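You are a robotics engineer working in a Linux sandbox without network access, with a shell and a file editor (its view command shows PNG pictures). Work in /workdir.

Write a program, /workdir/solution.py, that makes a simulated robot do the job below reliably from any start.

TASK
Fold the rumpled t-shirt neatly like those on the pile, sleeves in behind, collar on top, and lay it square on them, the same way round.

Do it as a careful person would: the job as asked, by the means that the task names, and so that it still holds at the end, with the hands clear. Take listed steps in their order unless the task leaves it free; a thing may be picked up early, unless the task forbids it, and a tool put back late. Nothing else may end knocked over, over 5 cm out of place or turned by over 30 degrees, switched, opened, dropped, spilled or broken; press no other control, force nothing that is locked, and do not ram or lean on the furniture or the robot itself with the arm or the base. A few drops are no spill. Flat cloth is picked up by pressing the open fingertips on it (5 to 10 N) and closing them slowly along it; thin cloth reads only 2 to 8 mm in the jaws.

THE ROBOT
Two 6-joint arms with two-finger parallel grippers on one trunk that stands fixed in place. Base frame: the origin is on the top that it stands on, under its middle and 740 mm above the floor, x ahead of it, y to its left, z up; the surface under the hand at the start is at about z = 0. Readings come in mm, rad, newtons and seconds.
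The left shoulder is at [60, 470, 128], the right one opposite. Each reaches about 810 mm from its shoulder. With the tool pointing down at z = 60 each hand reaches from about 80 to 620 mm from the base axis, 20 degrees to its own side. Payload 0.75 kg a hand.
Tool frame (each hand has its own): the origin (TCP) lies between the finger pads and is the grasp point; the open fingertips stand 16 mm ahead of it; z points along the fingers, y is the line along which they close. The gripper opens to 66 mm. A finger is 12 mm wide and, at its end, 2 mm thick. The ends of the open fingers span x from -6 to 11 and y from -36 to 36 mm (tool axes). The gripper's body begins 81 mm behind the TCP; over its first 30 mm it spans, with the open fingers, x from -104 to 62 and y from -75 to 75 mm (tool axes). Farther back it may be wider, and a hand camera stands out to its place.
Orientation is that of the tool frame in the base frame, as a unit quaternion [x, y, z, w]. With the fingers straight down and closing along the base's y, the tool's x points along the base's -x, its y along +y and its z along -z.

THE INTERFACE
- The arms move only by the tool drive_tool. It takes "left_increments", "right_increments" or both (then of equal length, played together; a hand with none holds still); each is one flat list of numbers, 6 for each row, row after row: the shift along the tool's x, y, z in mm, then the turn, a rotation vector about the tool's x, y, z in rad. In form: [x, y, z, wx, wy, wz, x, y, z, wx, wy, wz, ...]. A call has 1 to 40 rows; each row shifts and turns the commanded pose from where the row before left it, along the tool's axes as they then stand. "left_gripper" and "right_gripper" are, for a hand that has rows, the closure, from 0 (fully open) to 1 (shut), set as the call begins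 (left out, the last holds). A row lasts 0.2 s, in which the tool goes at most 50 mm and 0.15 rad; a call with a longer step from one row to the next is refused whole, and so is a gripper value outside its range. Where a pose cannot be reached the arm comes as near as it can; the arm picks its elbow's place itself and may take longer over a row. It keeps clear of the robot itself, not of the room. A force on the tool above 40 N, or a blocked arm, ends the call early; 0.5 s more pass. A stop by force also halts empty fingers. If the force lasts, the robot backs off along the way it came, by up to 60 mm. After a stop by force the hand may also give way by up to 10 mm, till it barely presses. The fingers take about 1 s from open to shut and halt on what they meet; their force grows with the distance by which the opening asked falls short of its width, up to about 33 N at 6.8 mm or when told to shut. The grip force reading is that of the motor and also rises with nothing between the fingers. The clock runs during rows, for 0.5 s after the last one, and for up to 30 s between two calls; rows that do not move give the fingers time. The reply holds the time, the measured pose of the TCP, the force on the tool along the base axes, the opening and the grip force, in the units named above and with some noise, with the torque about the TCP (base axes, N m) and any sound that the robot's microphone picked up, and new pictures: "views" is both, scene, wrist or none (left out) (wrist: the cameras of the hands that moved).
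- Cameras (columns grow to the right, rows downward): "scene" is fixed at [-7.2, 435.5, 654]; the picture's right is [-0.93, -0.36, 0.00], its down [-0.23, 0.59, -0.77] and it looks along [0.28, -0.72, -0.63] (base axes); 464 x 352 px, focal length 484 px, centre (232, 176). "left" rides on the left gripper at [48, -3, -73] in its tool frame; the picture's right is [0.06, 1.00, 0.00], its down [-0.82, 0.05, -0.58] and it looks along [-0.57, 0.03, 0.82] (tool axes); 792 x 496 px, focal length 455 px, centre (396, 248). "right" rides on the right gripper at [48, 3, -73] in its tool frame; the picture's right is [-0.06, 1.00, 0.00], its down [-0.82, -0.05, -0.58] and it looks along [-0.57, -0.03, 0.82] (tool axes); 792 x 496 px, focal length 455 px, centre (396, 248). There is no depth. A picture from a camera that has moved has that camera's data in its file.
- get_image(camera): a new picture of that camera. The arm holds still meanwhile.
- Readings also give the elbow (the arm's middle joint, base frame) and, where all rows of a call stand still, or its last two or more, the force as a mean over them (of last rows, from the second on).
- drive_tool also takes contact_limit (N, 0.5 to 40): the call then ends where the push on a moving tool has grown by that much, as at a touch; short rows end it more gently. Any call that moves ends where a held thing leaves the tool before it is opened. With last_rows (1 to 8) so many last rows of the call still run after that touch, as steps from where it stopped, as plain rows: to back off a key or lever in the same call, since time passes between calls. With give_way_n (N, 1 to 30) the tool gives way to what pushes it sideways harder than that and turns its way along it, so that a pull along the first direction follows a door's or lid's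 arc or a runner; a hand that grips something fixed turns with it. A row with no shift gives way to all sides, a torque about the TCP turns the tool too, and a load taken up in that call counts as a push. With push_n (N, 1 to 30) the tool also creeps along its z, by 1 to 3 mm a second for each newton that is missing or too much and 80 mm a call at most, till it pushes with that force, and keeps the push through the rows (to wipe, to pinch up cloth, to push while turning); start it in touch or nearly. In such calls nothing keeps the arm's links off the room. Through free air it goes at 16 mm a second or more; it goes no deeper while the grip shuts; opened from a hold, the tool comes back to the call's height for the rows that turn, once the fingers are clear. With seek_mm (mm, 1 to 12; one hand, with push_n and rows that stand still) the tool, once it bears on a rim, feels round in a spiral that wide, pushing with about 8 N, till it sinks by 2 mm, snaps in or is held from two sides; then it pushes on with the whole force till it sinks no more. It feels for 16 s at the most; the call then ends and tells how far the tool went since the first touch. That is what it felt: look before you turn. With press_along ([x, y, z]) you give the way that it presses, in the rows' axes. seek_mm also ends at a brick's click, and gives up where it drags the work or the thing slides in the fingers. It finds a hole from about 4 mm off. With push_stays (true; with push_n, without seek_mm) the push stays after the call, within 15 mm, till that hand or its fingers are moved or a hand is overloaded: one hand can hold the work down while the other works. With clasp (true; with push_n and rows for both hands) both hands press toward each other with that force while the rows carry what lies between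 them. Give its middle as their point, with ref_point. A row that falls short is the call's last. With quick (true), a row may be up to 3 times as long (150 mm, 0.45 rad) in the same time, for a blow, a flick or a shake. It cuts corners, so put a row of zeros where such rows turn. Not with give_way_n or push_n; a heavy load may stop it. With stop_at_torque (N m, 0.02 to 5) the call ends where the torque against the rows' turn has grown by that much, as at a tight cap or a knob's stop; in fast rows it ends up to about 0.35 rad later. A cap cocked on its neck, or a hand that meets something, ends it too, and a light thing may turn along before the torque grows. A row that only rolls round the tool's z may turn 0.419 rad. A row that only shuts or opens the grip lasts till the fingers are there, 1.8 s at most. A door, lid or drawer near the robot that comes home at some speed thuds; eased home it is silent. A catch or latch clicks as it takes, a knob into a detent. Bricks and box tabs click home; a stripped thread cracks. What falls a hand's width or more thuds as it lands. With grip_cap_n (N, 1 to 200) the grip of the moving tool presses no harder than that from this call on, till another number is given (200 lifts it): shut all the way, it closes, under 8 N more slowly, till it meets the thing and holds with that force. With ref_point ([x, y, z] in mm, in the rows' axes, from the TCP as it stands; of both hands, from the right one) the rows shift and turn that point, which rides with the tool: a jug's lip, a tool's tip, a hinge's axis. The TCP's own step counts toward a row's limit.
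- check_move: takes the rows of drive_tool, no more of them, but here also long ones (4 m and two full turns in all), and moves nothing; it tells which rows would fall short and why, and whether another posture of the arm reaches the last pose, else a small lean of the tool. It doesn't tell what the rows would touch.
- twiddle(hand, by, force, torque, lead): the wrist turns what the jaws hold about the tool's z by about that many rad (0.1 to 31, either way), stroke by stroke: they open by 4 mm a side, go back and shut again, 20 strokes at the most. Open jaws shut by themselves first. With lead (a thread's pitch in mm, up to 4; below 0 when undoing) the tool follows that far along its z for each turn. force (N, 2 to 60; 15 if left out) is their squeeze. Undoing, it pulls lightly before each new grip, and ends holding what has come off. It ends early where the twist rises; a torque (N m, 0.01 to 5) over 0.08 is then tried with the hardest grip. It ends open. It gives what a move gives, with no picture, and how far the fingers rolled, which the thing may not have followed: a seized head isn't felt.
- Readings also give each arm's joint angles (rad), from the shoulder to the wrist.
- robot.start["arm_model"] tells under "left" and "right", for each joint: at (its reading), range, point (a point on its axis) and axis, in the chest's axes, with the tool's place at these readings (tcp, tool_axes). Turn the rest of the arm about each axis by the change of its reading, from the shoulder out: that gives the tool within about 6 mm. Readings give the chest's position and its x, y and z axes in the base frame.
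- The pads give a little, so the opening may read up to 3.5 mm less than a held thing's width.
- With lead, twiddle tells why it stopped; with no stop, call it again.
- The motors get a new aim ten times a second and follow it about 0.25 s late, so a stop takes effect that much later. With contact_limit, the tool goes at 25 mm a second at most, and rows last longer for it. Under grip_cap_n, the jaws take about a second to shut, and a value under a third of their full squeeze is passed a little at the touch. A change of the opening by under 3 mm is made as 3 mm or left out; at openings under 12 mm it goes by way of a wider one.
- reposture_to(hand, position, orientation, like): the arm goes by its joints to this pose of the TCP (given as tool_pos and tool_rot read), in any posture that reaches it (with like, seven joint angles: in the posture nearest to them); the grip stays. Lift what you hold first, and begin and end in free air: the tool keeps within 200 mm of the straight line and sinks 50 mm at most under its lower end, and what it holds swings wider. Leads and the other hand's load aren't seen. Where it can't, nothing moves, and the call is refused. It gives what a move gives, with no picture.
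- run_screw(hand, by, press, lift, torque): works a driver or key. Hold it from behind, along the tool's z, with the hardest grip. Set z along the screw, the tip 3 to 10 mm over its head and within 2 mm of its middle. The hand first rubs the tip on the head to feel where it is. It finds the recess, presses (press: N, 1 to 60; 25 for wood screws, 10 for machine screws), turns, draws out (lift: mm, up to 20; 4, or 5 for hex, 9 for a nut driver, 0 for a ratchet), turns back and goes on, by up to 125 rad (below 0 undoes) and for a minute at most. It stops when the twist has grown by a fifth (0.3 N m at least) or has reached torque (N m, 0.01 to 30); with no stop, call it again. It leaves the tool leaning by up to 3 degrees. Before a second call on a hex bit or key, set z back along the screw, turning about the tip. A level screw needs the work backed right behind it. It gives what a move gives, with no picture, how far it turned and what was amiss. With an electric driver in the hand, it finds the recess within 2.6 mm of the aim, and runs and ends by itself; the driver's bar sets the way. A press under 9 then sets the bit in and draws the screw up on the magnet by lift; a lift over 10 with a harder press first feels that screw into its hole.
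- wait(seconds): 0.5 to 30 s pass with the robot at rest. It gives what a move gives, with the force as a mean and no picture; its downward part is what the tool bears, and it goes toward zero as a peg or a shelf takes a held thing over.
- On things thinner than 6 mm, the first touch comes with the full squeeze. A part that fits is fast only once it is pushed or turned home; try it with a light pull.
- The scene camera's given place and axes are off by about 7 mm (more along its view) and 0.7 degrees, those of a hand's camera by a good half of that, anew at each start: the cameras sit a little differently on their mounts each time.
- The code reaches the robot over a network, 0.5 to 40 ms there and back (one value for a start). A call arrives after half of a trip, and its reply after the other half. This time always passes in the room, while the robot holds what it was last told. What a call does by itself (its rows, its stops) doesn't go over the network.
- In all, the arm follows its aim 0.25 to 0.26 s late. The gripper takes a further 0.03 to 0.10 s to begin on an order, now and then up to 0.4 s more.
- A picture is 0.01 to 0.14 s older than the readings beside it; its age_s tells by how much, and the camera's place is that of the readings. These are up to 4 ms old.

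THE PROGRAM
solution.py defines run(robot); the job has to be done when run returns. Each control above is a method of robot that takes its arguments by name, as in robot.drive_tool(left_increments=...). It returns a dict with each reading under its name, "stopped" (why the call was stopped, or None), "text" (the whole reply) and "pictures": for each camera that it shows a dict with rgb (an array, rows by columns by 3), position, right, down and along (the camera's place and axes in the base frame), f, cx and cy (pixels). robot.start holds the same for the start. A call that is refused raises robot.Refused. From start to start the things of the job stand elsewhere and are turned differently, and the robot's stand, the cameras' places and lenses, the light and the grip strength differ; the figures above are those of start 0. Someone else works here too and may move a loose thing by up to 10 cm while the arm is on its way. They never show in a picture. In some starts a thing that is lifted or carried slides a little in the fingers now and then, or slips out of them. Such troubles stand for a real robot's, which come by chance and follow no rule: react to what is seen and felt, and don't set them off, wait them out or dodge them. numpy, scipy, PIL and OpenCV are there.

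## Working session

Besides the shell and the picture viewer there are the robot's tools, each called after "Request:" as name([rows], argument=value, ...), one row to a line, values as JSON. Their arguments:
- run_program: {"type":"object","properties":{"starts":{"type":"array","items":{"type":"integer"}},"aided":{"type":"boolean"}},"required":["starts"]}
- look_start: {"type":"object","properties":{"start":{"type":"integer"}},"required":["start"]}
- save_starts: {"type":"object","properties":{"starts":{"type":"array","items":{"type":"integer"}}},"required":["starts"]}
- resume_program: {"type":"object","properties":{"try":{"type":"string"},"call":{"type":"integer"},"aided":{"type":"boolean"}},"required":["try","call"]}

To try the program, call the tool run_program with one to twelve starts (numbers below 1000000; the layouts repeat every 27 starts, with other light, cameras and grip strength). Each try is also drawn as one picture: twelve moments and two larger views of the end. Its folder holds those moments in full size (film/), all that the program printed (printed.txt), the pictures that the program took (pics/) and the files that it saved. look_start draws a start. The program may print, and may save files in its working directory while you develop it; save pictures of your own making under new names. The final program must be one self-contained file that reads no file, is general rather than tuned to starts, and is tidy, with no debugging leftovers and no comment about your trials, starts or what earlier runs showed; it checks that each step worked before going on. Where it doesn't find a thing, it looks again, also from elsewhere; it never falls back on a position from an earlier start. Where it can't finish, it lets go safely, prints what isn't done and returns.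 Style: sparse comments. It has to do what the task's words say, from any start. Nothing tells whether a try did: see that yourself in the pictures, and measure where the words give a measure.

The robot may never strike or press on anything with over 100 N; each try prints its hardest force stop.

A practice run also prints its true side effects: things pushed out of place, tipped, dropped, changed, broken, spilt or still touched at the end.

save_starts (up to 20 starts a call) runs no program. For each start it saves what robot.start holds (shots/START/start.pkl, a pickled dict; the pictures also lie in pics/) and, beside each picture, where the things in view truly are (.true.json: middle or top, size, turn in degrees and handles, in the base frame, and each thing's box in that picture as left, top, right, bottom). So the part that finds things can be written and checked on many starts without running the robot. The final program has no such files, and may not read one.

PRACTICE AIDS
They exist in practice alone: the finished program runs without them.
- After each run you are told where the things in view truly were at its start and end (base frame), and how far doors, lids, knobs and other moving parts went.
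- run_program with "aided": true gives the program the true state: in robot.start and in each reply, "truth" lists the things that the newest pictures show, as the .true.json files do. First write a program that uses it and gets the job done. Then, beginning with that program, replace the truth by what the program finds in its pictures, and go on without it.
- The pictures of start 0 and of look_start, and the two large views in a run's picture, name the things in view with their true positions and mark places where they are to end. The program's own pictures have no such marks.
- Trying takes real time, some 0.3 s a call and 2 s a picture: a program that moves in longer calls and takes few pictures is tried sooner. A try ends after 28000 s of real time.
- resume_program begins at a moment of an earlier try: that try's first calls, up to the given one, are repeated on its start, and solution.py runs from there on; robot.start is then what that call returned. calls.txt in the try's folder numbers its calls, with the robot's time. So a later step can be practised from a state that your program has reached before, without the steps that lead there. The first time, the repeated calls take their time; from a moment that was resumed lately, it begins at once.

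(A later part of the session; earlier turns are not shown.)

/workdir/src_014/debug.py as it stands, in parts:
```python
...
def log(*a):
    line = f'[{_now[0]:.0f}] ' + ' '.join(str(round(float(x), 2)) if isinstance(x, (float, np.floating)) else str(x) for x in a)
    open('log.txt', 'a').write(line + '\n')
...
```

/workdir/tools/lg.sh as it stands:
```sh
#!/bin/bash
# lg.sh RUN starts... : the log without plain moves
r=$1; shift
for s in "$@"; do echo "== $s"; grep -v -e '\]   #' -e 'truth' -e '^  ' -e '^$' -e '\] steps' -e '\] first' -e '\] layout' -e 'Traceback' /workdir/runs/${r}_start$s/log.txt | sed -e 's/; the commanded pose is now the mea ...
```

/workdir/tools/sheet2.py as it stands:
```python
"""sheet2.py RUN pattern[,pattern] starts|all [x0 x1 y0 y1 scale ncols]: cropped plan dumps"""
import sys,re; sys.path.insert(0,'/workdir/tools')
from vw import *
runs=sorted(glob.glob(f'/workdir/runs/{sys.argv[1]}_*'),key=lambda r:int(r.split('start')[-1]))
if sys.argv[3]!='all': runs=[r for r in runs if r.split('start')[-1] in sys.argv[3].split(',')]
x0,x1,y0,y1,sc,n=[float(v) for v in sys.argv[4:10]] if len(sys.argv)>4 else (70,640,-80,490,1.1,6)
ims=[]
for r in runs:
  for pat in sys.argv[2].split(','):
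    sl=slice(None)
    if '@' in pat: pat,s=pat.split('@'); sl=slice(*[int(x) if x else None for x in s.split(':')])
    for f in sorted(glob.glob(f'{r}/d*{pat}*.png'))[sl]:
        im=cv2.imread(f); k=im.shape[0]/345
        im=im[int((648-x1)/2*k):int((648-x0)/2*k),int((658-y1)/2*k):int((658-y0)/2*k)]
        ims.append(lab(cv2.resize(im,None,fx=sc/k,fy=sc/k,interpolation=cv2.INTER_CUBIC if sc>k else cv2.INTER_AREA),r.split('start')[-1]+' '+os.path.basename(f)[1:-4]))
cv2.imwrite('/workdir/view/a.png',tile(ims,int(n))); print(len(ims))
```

View /workdir/view/a.png

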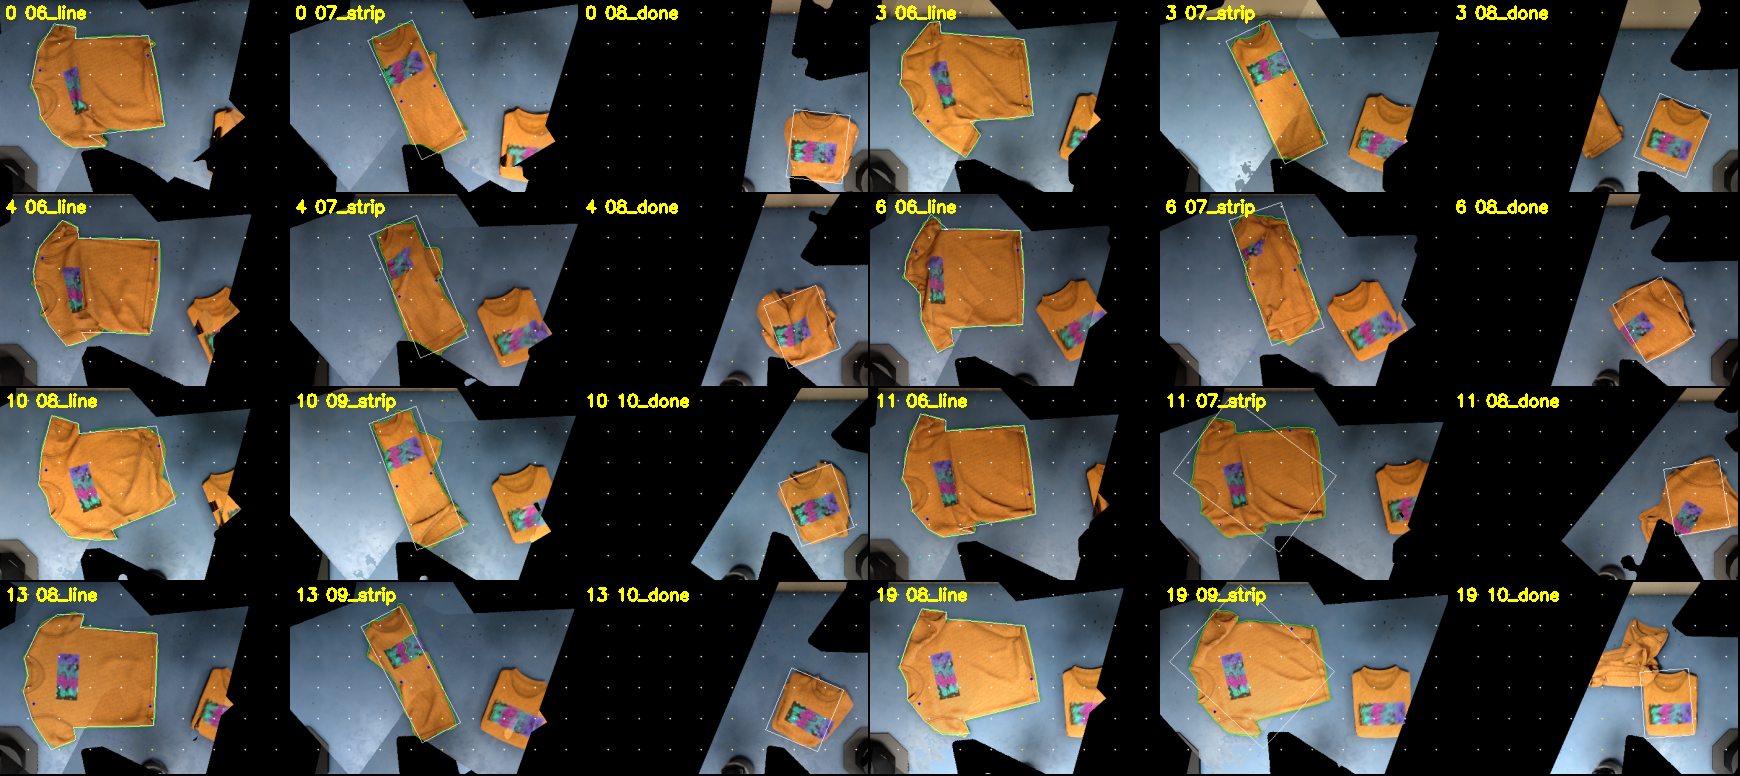

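```bash
cd /workdir && python3 tools/sheet2.py 016 line,strip 0,3,4,6,10,13 80 620 -120 480 1.45 4; for s in 3 11 19; do echo == $s; grep -A14 '\] line' runs/016_start$s/log.txt | grep '#' | cut -c1-170|head -8; done; echo == 3; grep -A12 'lay from' runs/016_start3/log.txt | grep '#' | cut -c1-170
```

```text
12
== 3
[84]   #31 n15 L[260, 298, 105] w36.0 Fz5.1 R[334, -1, 119] w36.0 Fz3.5  
[85]   #32 n3 L[256, 301, 31] w36.0 Fz4.1 R[335, -8, 30] w36.0 Fz3.6  
[87]   #33 n5 L[256, 300, 21] w36.0 Fz4.7 R[337, -7, 18] w36.0 Fz7.2  
[93]   #34 n2 L[257, 299, 18] w7.0 Fz11.2 R[337, -7, 17] w4.0 Fz9.0  
[97]   #35 n20 L[478, 243, 357] w3.2 Fz4.7 R[142, 70, 351] w2.2 Fz1.2  
[102]   #36 n18 L[477, 256, 18] w3.2 Fz-0.8 R[140, 88, 20] w2.0 Fz1.2  
[103]   #37 n1 L[478, 254, 24] w27.5 Fz2.2 R[140, 90, 19] w28.0 Fz2.5  
== 11
[84]   #31 n15 L[231, 298, 100] w36.0 Fz3.5 R[302, -21, 103] w36.0 Fz1.1  
[85]   #32 n3 L[224, 300, 29] w36.0 Fz4.4 R[303, -19, 47] w36.0 Fz3.5  
[87]   #33 n5 L[224, 300, 20] w36.0 Fz4.1 R[304, -18, 32] w36.0 Fz4.2  
[92]   #34 n2 L[224, 299, 19] w5.6 Fz10.6 R[304, -16, 17] w0.0 Fz8.4  
[99]   #35 n1 L[225, 299, 19] w28.4 Fz3.8 R[306, -16, 18] w28.1 Fz1.4  
[100]   #36 n3 L[223, 305, 122] w28.4 Fz-4.0 R[301, -21, 105] w28.1 Fz-4.7  
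[104]   #37 n17 L[301, 243, 502] w66.0 Fz-10.7 R[234, -83, 513] w66.0 Fz-5.1  
== 19
[113]   #38 n15 L[254, 323, 93] w35.8 Fz3.8 R[330, -29, 111] w36.0 Fz5.0  
[114]   #39 n3 L[255, 322, 36] w35.8 Fz5.0 R[334, -29, 30] w36.0 Fz4.4  
[116]   #40 n5 L[255, 321, 26] w35.8 Fz4.1 R[335, -28, 18] w36.0 Fz15.0  
[122]   #41 n2 L[256, 320, 18] w0.0 Fz9.0 R[335, -28, 18] w3.6 Fz10.1  
[124]   #42 n1 L[257, 320, 18] w27.4 Fz3.0 R[335, -28, 19] w27.4 Fz3.3  
[125]   #43 n3 L[251, 325, 121] w28.1 Fz-6.0 R[332, -32, 104] w27.6 Fz-6.0  
[129]   #44 n17 L[299, 241, 502] w66.0 Fz-13.3 R[234, -84, 510] w65.5 Fz-1.1  
== 3
[109]   #40 n7 L[323, 161, 103] w40.0 Fz-2.0 R[375, 56, 103] w40.0 Fz-3.2  
[110]   #41 n3 L[328, 155, 52] w40.0 Fz3.5 R[376, 66, 28] w40.0 Fz-1.2  
[112]   #42 n5 L[329, 153, 37] w40.0 Fz4.7 R[377, 70, 20] w40.0 Fz5.5  
[115]   #43 n2 L[332, 150, 21] w0.0 Fz12.0 R[378, 74, 20] w6.8 Fz8.8  
[117]   #44 n1 L[334, 151, 22] w27.2 Fz3.6 R[378, 76, 20] w27.5 Fz15.7  
[118]   #45 n3 L[325, 160, 112] w28.0 Fz-5.2 R[376, 61, 89] w27.8 Fz-5.6  
```

View /workdir/view/a.png

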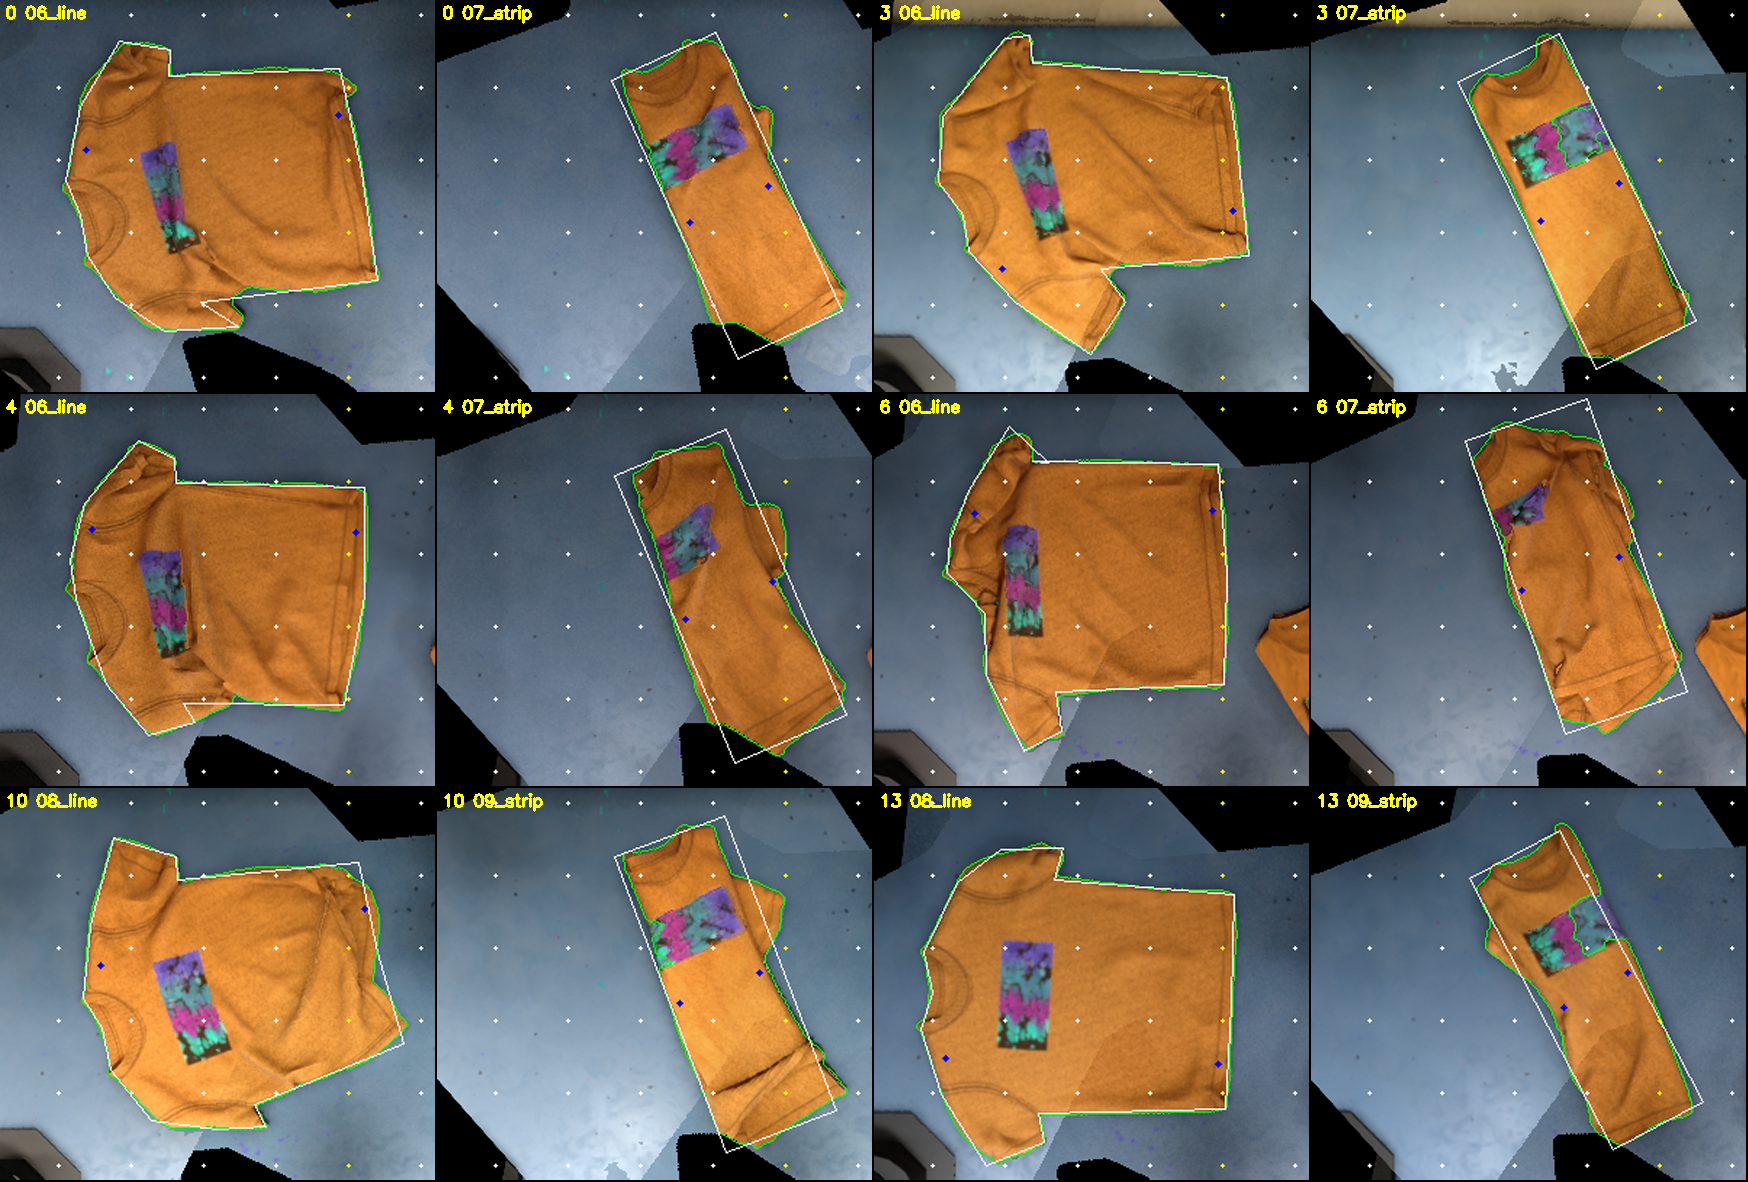

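```bash
cd /workdir && sed -n '31,35p' runs/016_start11/calls.txt | cut -c1-700; for s in 0 1 2 3 4 6 7 9 10 11 13 19; do echo -n "$s: "; grep -B1 -A1 ' n5 ' runs/016_start$s/log.txt | grep '#' | python3 -c "
import sys,re
L=[l for l in sys.stdin]; out=[]
import itertools
allL=[l for l in open('/workdir/runs/016_start$s/log.txt') if '#' in l]
for i,l in enumerate(allL):
    if ' n5 ' in l and ' n2 ' in allL[min(i+1,len(allL)-1)]:
        for h in 'LR':
            m=[re.search(h+r'\[(.*?), (.*?), (.*?)\] w(\S+)',x) for x in allL[i-1:i+2]]
            if all(m): out.append(h+'/'.join(x.group(3) for x in m)+('X' if float(m[2].group(4))<.6 else ''))
print(' '.join(out))"; done; W=130 tools/lg.sh 016 1 2 7 9 | grep -v -e gap -e VARY
```

```text
31 84.2 s drive_tool
32 85.3 s drive_tool
33 86.8 s drive_tool
34 92.5 s drive_tool
35 98.9 s drive_tool
0: L34/20/19 R33/22/22 L39/24/22 R31/20/19 L34/21/19 R43/26/26 L38/24/21 R39/26/24
1: L35/21/19 R30/23/23 L42/26/21 R42/30/22 L29/19/19 R40/23/23 L29/19/18 R34/22/22 L47/26/22 R41/28/21X R40/29/25X L28/18/17 R40/31/24X R38/26/22
2: L40/27/23 R37/23/23 L33/22/21 R32/21/21 L47/28/21 R34/21/21 L42/25/22 R31/21/20 L43/28/20X R34/22/20 L33/20/20 R42/29/24 L29/19/19 R34/20/20 L41/26/20 R29/20/20
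3: L38/22/21 R40/21/19 L42/26/22 R45/25/24 L31/21/18 R30/18/17 L52/37/21X R28/20/20
4: L42/27/23 R36/22/18 L45/30/23 R42/26/21 L38/23/19 R26/16/16 L41/26/22 R30/20/19
6: L29/20/19 R29/19/19 L40/24/20 R26/19/18 L32/20/19 R24/21/20 L35/22/19 R44/26/21
7: L30/20/20 R25/20/20 L30/21/21 R28/17/17 L25/18/18 R38/28/24X R37/26/21X L25/17/18 R43/26/21X R37/24/20X L28/16/16 R32/18/17 L42/23/22 R42/24/19
9: L33/18/18 R38/21/20 L28/18/16 R32/21/20 L28/16/16 R25/17/17 L41/25/18 R33/19/19 L36/21/16X R33/20/18 L33/18/16 R32/21/16 L31/24/18 R32/18/18 L27/18/18 R32/21/20
10: L41/26/24 R38/21/20 L46/30/23X R40/24/23 L40/25/24 R38/23/22 L38/25/19 R29/19/19 L42/27/25 R42/26/22
11: L39/26/26 R40/24/18 L40/25/21 R34/23/20 L29/20/19 R47/32/17X L29/20/19 R33/21/21
13: L24/18/18 R41/24/22 L30/18/18 R32/20/21 L26/17/17 R34/22/21 L24/17/17 R32/22/22 L33/21/18 R33/25/25
19: L32/19/18 R28/20/19 L40/25/17X R27/21/20 L30/17/17 R26/21/20 L36/26/18X R30/18/18 L32/23/18 R30/28/25
== 1
[15] shirt 0.25 63.75 329.15 239.23 159.67 -2.37 False
[34] span 406.58
[54] shirt 0.63 15.46 361.87 192.84 324.43 -2.23 False
[54] side hold 285.0 -0.96 1.0
[76] shirt 0.82 12.53 396.57 278.65 307.36 1.71 True
[99] span 415.63
[116] shirt 0.58 16.66 402.23 204.59 219.42 -2.18 True
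[116] side hold 285.0 -2.43 1.0
[116] no side hold the left hand cannot get to [249. 241.   0.] and the right hand cannot get to [450. 413.   0.]
[134] span 432.3
[153] shirt 0.58 21.57 403.43 159.63 228.76 2.33 True
[173] span 463.17
[185] span 465.2
[198] shirt 0.45 48.17 416.6 294.02 154.49 -1.22 True
[215] span 460.18
[225] span 464.46
[244] shirt 0.77 32.13 422.33 304.84 318.92 -2.45 True
<run_path>.TimeUp
== 2
[14] shirt 0.24 77.85 436.62 278.36 212.0 0.26 False
[38] span 387.79
[60] shirt 0.62 39.18 414.14 285.4 303.67 -2.29 False
[80] span 467.68
[99] shirt 0.7 40.51 417.91 298.64 311.47 -2.44 True
[119] span 486.43
[139] shirt 0.69 7.29 404.07 169.54 299.11 -2.24 True
[158] span 503.23
[178] shirt 0.64 10.41 362.89 207.01 265.7 2.29 True
[178] side hold 288.71 -0.86 -1.0
[193] shirt 0.67 44.36 418.84 306.4 313.64 2.47 True
[193] side hold 292.37 -0.89 -1.0
[215] shirt 0.92 2.49 399.63 286.76 329.16 1.45 True
[215] line 353.03 [355.  90.]
[244] rows [160, 168, 171, 174, 176, 175, 173, 171, 168, 166, 160, 157, 149, 140]
[244] strip 428.24 169.84 0.43 -0.03
[244] lay from 117.2 to -99.2
<run_path>.TimeUp
== 7
[14] shirt 0.25 89.36 423.65 293.78 173.71 0.34 False
[35] span 397.49
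[54] shirt 0.62 46.72 424.95 309.89 319.79 -2.33 False
[77] span 407.35
[99] shirt 0.62 6.25 411.73 182.65 206.28 -1.49 False
[99] side hold 305.0 -3.12 -1.0
[99] no side hold the left hand cannot get to [238.  79.   0.] and the right hand cannot get to [321. 381.   0.]
[121] span 479.28
[132] span 477.35
[148] shirt 0.44 66.46 404.08 255.37 143.32 -0.14 False
[165] span 479.03
[175] span 479.66
[187] shirt 0.43 75.31 420.83 307.87 298.16 -0.03 False
[204] span 469.35
[222] shirt 0.61 17.99 384.52 143.5 274.99 -2.28 False
[242] span 439.22
<run_path>.TimeUp
== 9
[15] shirt 0.25 76.66 408.33 257.63 42.57 0.26 False
[35] span 407.06
[56] shirt 0.59 2.53 315.01 160.01 245.9 2.23 False
[79] span 425.75
[99] shirt 0.5 59.01 419.52 305.22 298.99 -2.43 False
[99] side hold 286.08 -3.09 -1.0
[99] no side hold the left hand cannot get to [307.  36.   0.] and the right hand cannot get to [354. 306.   0.]
[120] span 439.3
[139] shirt 0.59 4.97 370.6 170.76 291.28 -2.24 False
[159] span 507.14
[176] shirt 0.68 40.76 422.07 301.67 311.34 -2.28 True
[176] side hold 285.23 -0.86 -1.0
[193] shirt 0.68 43.44 424.83 309.35 318.95 -2.28 True
[193] side hold 285.86 -0.9 -1.0
[218] shirt 0.89 17.44 424.35 309.54 319.84 1.44 True
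[218] side hold 305.0 0.03 -1.0
[241] shirt 0.89 3.24 351.35 316.86 335.5 1.42 True
[241] line 326.38 [355.  90.]
<run_path>.TimeUp
```

```bash
cd /workdir && python3 tools/sheet2.py 016 look@1:8 1,2,7,9 40 640 -160 520 0.72 7
```

```text
24
```

View /workdir/view/a.png

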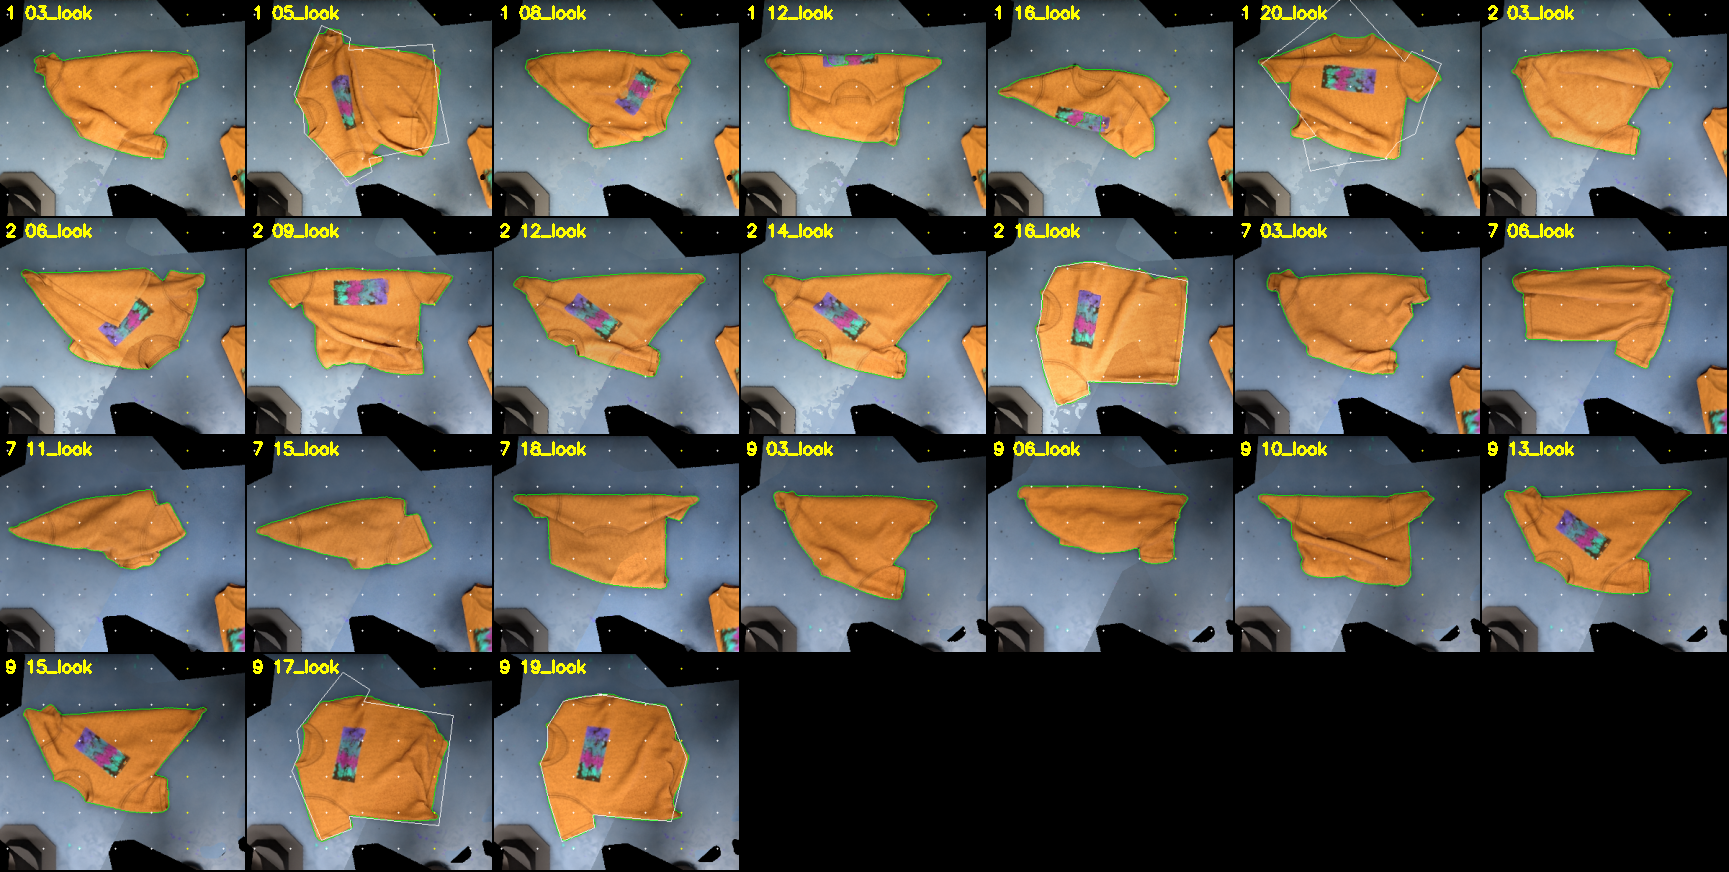

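```bash
cd /workdir && python3 tools/sheet2.py 016 tip@0:1,laid@0:1,look@1:2 1,2,7,9,0,3,6,13 60 560 -160 540 0.8 6; for s in 1 2 7 9 0 3; do grep truth runs/016_start$s/log.txt | sed -n '6,7p' | cut -c1-130; done
```

```text
24
[13]     truth [[274, 131, 1], [232, 183, 1], [205, 216, 5], [331, 72, 1]] neck [239.0, 249.0, 1.0] open 0.24 top 73.0 {'corners':
[15]     truth [[274, 131, 1], [232, 183, 1], [205, 216, 5], [331, 72, 1]] neck [239.0, 249.0, 1.0] open 0.24 top 73.0 {'corners':
[13]     truth [[249, 9, 1], [236, 75, 1], [228, 116, 5], [271, -69, 1]] neck [273.0, 130.0, 1.0] open 0.24 top 73.0 {'corners': [
[14]     truth [[249, 9, 1], [236, 75, 1], [228, 116, 5], [271, -69, 1]] neck [273.0, 130.0, 1.0] open 0.24 top 73.0 {'corners': [
[13]     truth [[272, 139, 1], [235, 194, 1], [212, 229, 5], [324, 74, 1]] neck [248.0, 259.0, 1.0] open 0.24 top 73.0 {'corners':
[14]     truth [[272, 139, 1], [235, 194, 1], [212, 229, 5], [324, 74, 1]] neck [248.0, 259.0, 1.0] open 0.24 top 73.0 {'corners':
[13]     truth [[265, -29, 1], [239, 33, 1], [222, 72, 5], [303, -102, 1]] neck [264.0, 94.0, 1.0] open 0.24 top 73.0 {'corners': 
[15]     truth [[265, -29, 1], [239, 33, 1], [222, 72, 5], [303, -102, 1]] neck [264.0, 94.0, 1.0] open 0.24 top 73.0 {'corners': 
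[13]     truth [[253, -52, 1], [236, 13, 1], [225, 54, 5], [280, -130, 1]] neck [269.0, 70.0, 1.0] open 0.24 top 73.0 {'corners': 
[14]     truth [[253, -52, 1], [236, 13, 1], [225, 54, 5], [280, -130, 1]] neck [269.0, 70.0, 1.0] open 0.24 top 73.0 {'corners': 
[13]     truth [[187, 109, 1], [141, 158, 1], [112, 188, 5], [250, 55, 1]] neck [143.0, 224.0, 1.0] open 0.24 top 73.0 {'corners':
[15]     truth [[187, 109, 1], [141, 158, 1], [112, 188, 5], [250, 55, 1]] neck [143.0, 224.0, 1.0] open 0.24 top 73.0 {'corners':
```

View /workdir/view/a.png

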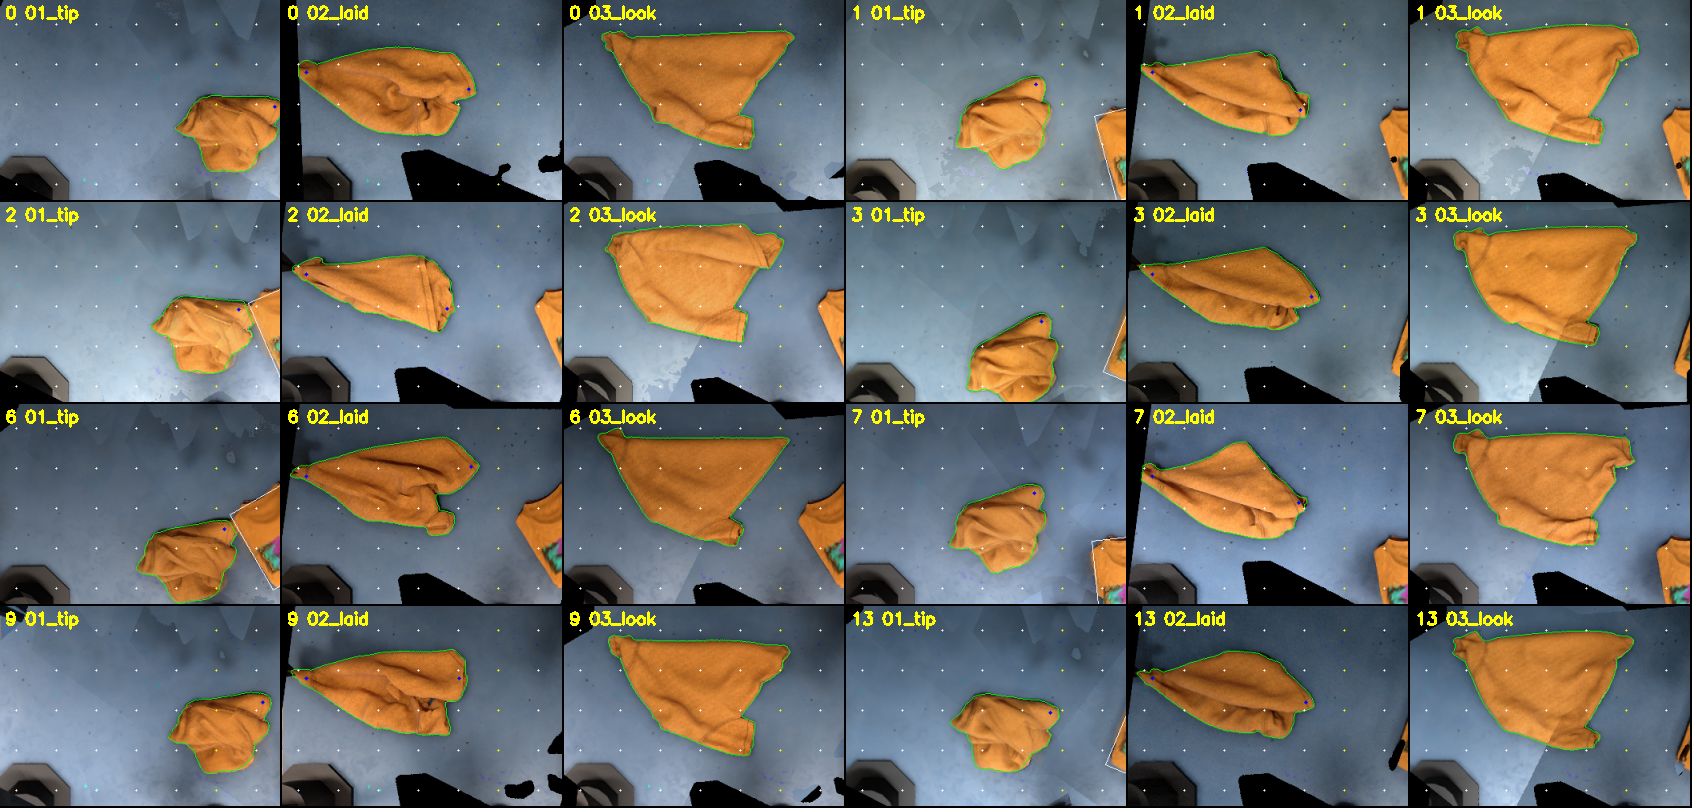

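```bash
cd /workdir && python3 tools/sheet2.py 016 look@0:1 0,3,6,13 -40 648 -560 658 0.7 4 && cp view/a.png view/b.png && python3 tools/sheet2.py 016 done 0,10,13 20 440 -460 -100 2.4 3 && python3 -c "
import cv2,numpy as np
a=cv2.imread('view/a.png');b=cv2.imread('view/b.png');w=max(a.shape[1],b.shape[1])
p=lambda x:np.pad(x,((0,0),(0,w-x.shape[1]),(0,0)))
cv2.imwrite('view/a.png',np.vstack([p(b),p(a)]))"
```

```text
4
3
```

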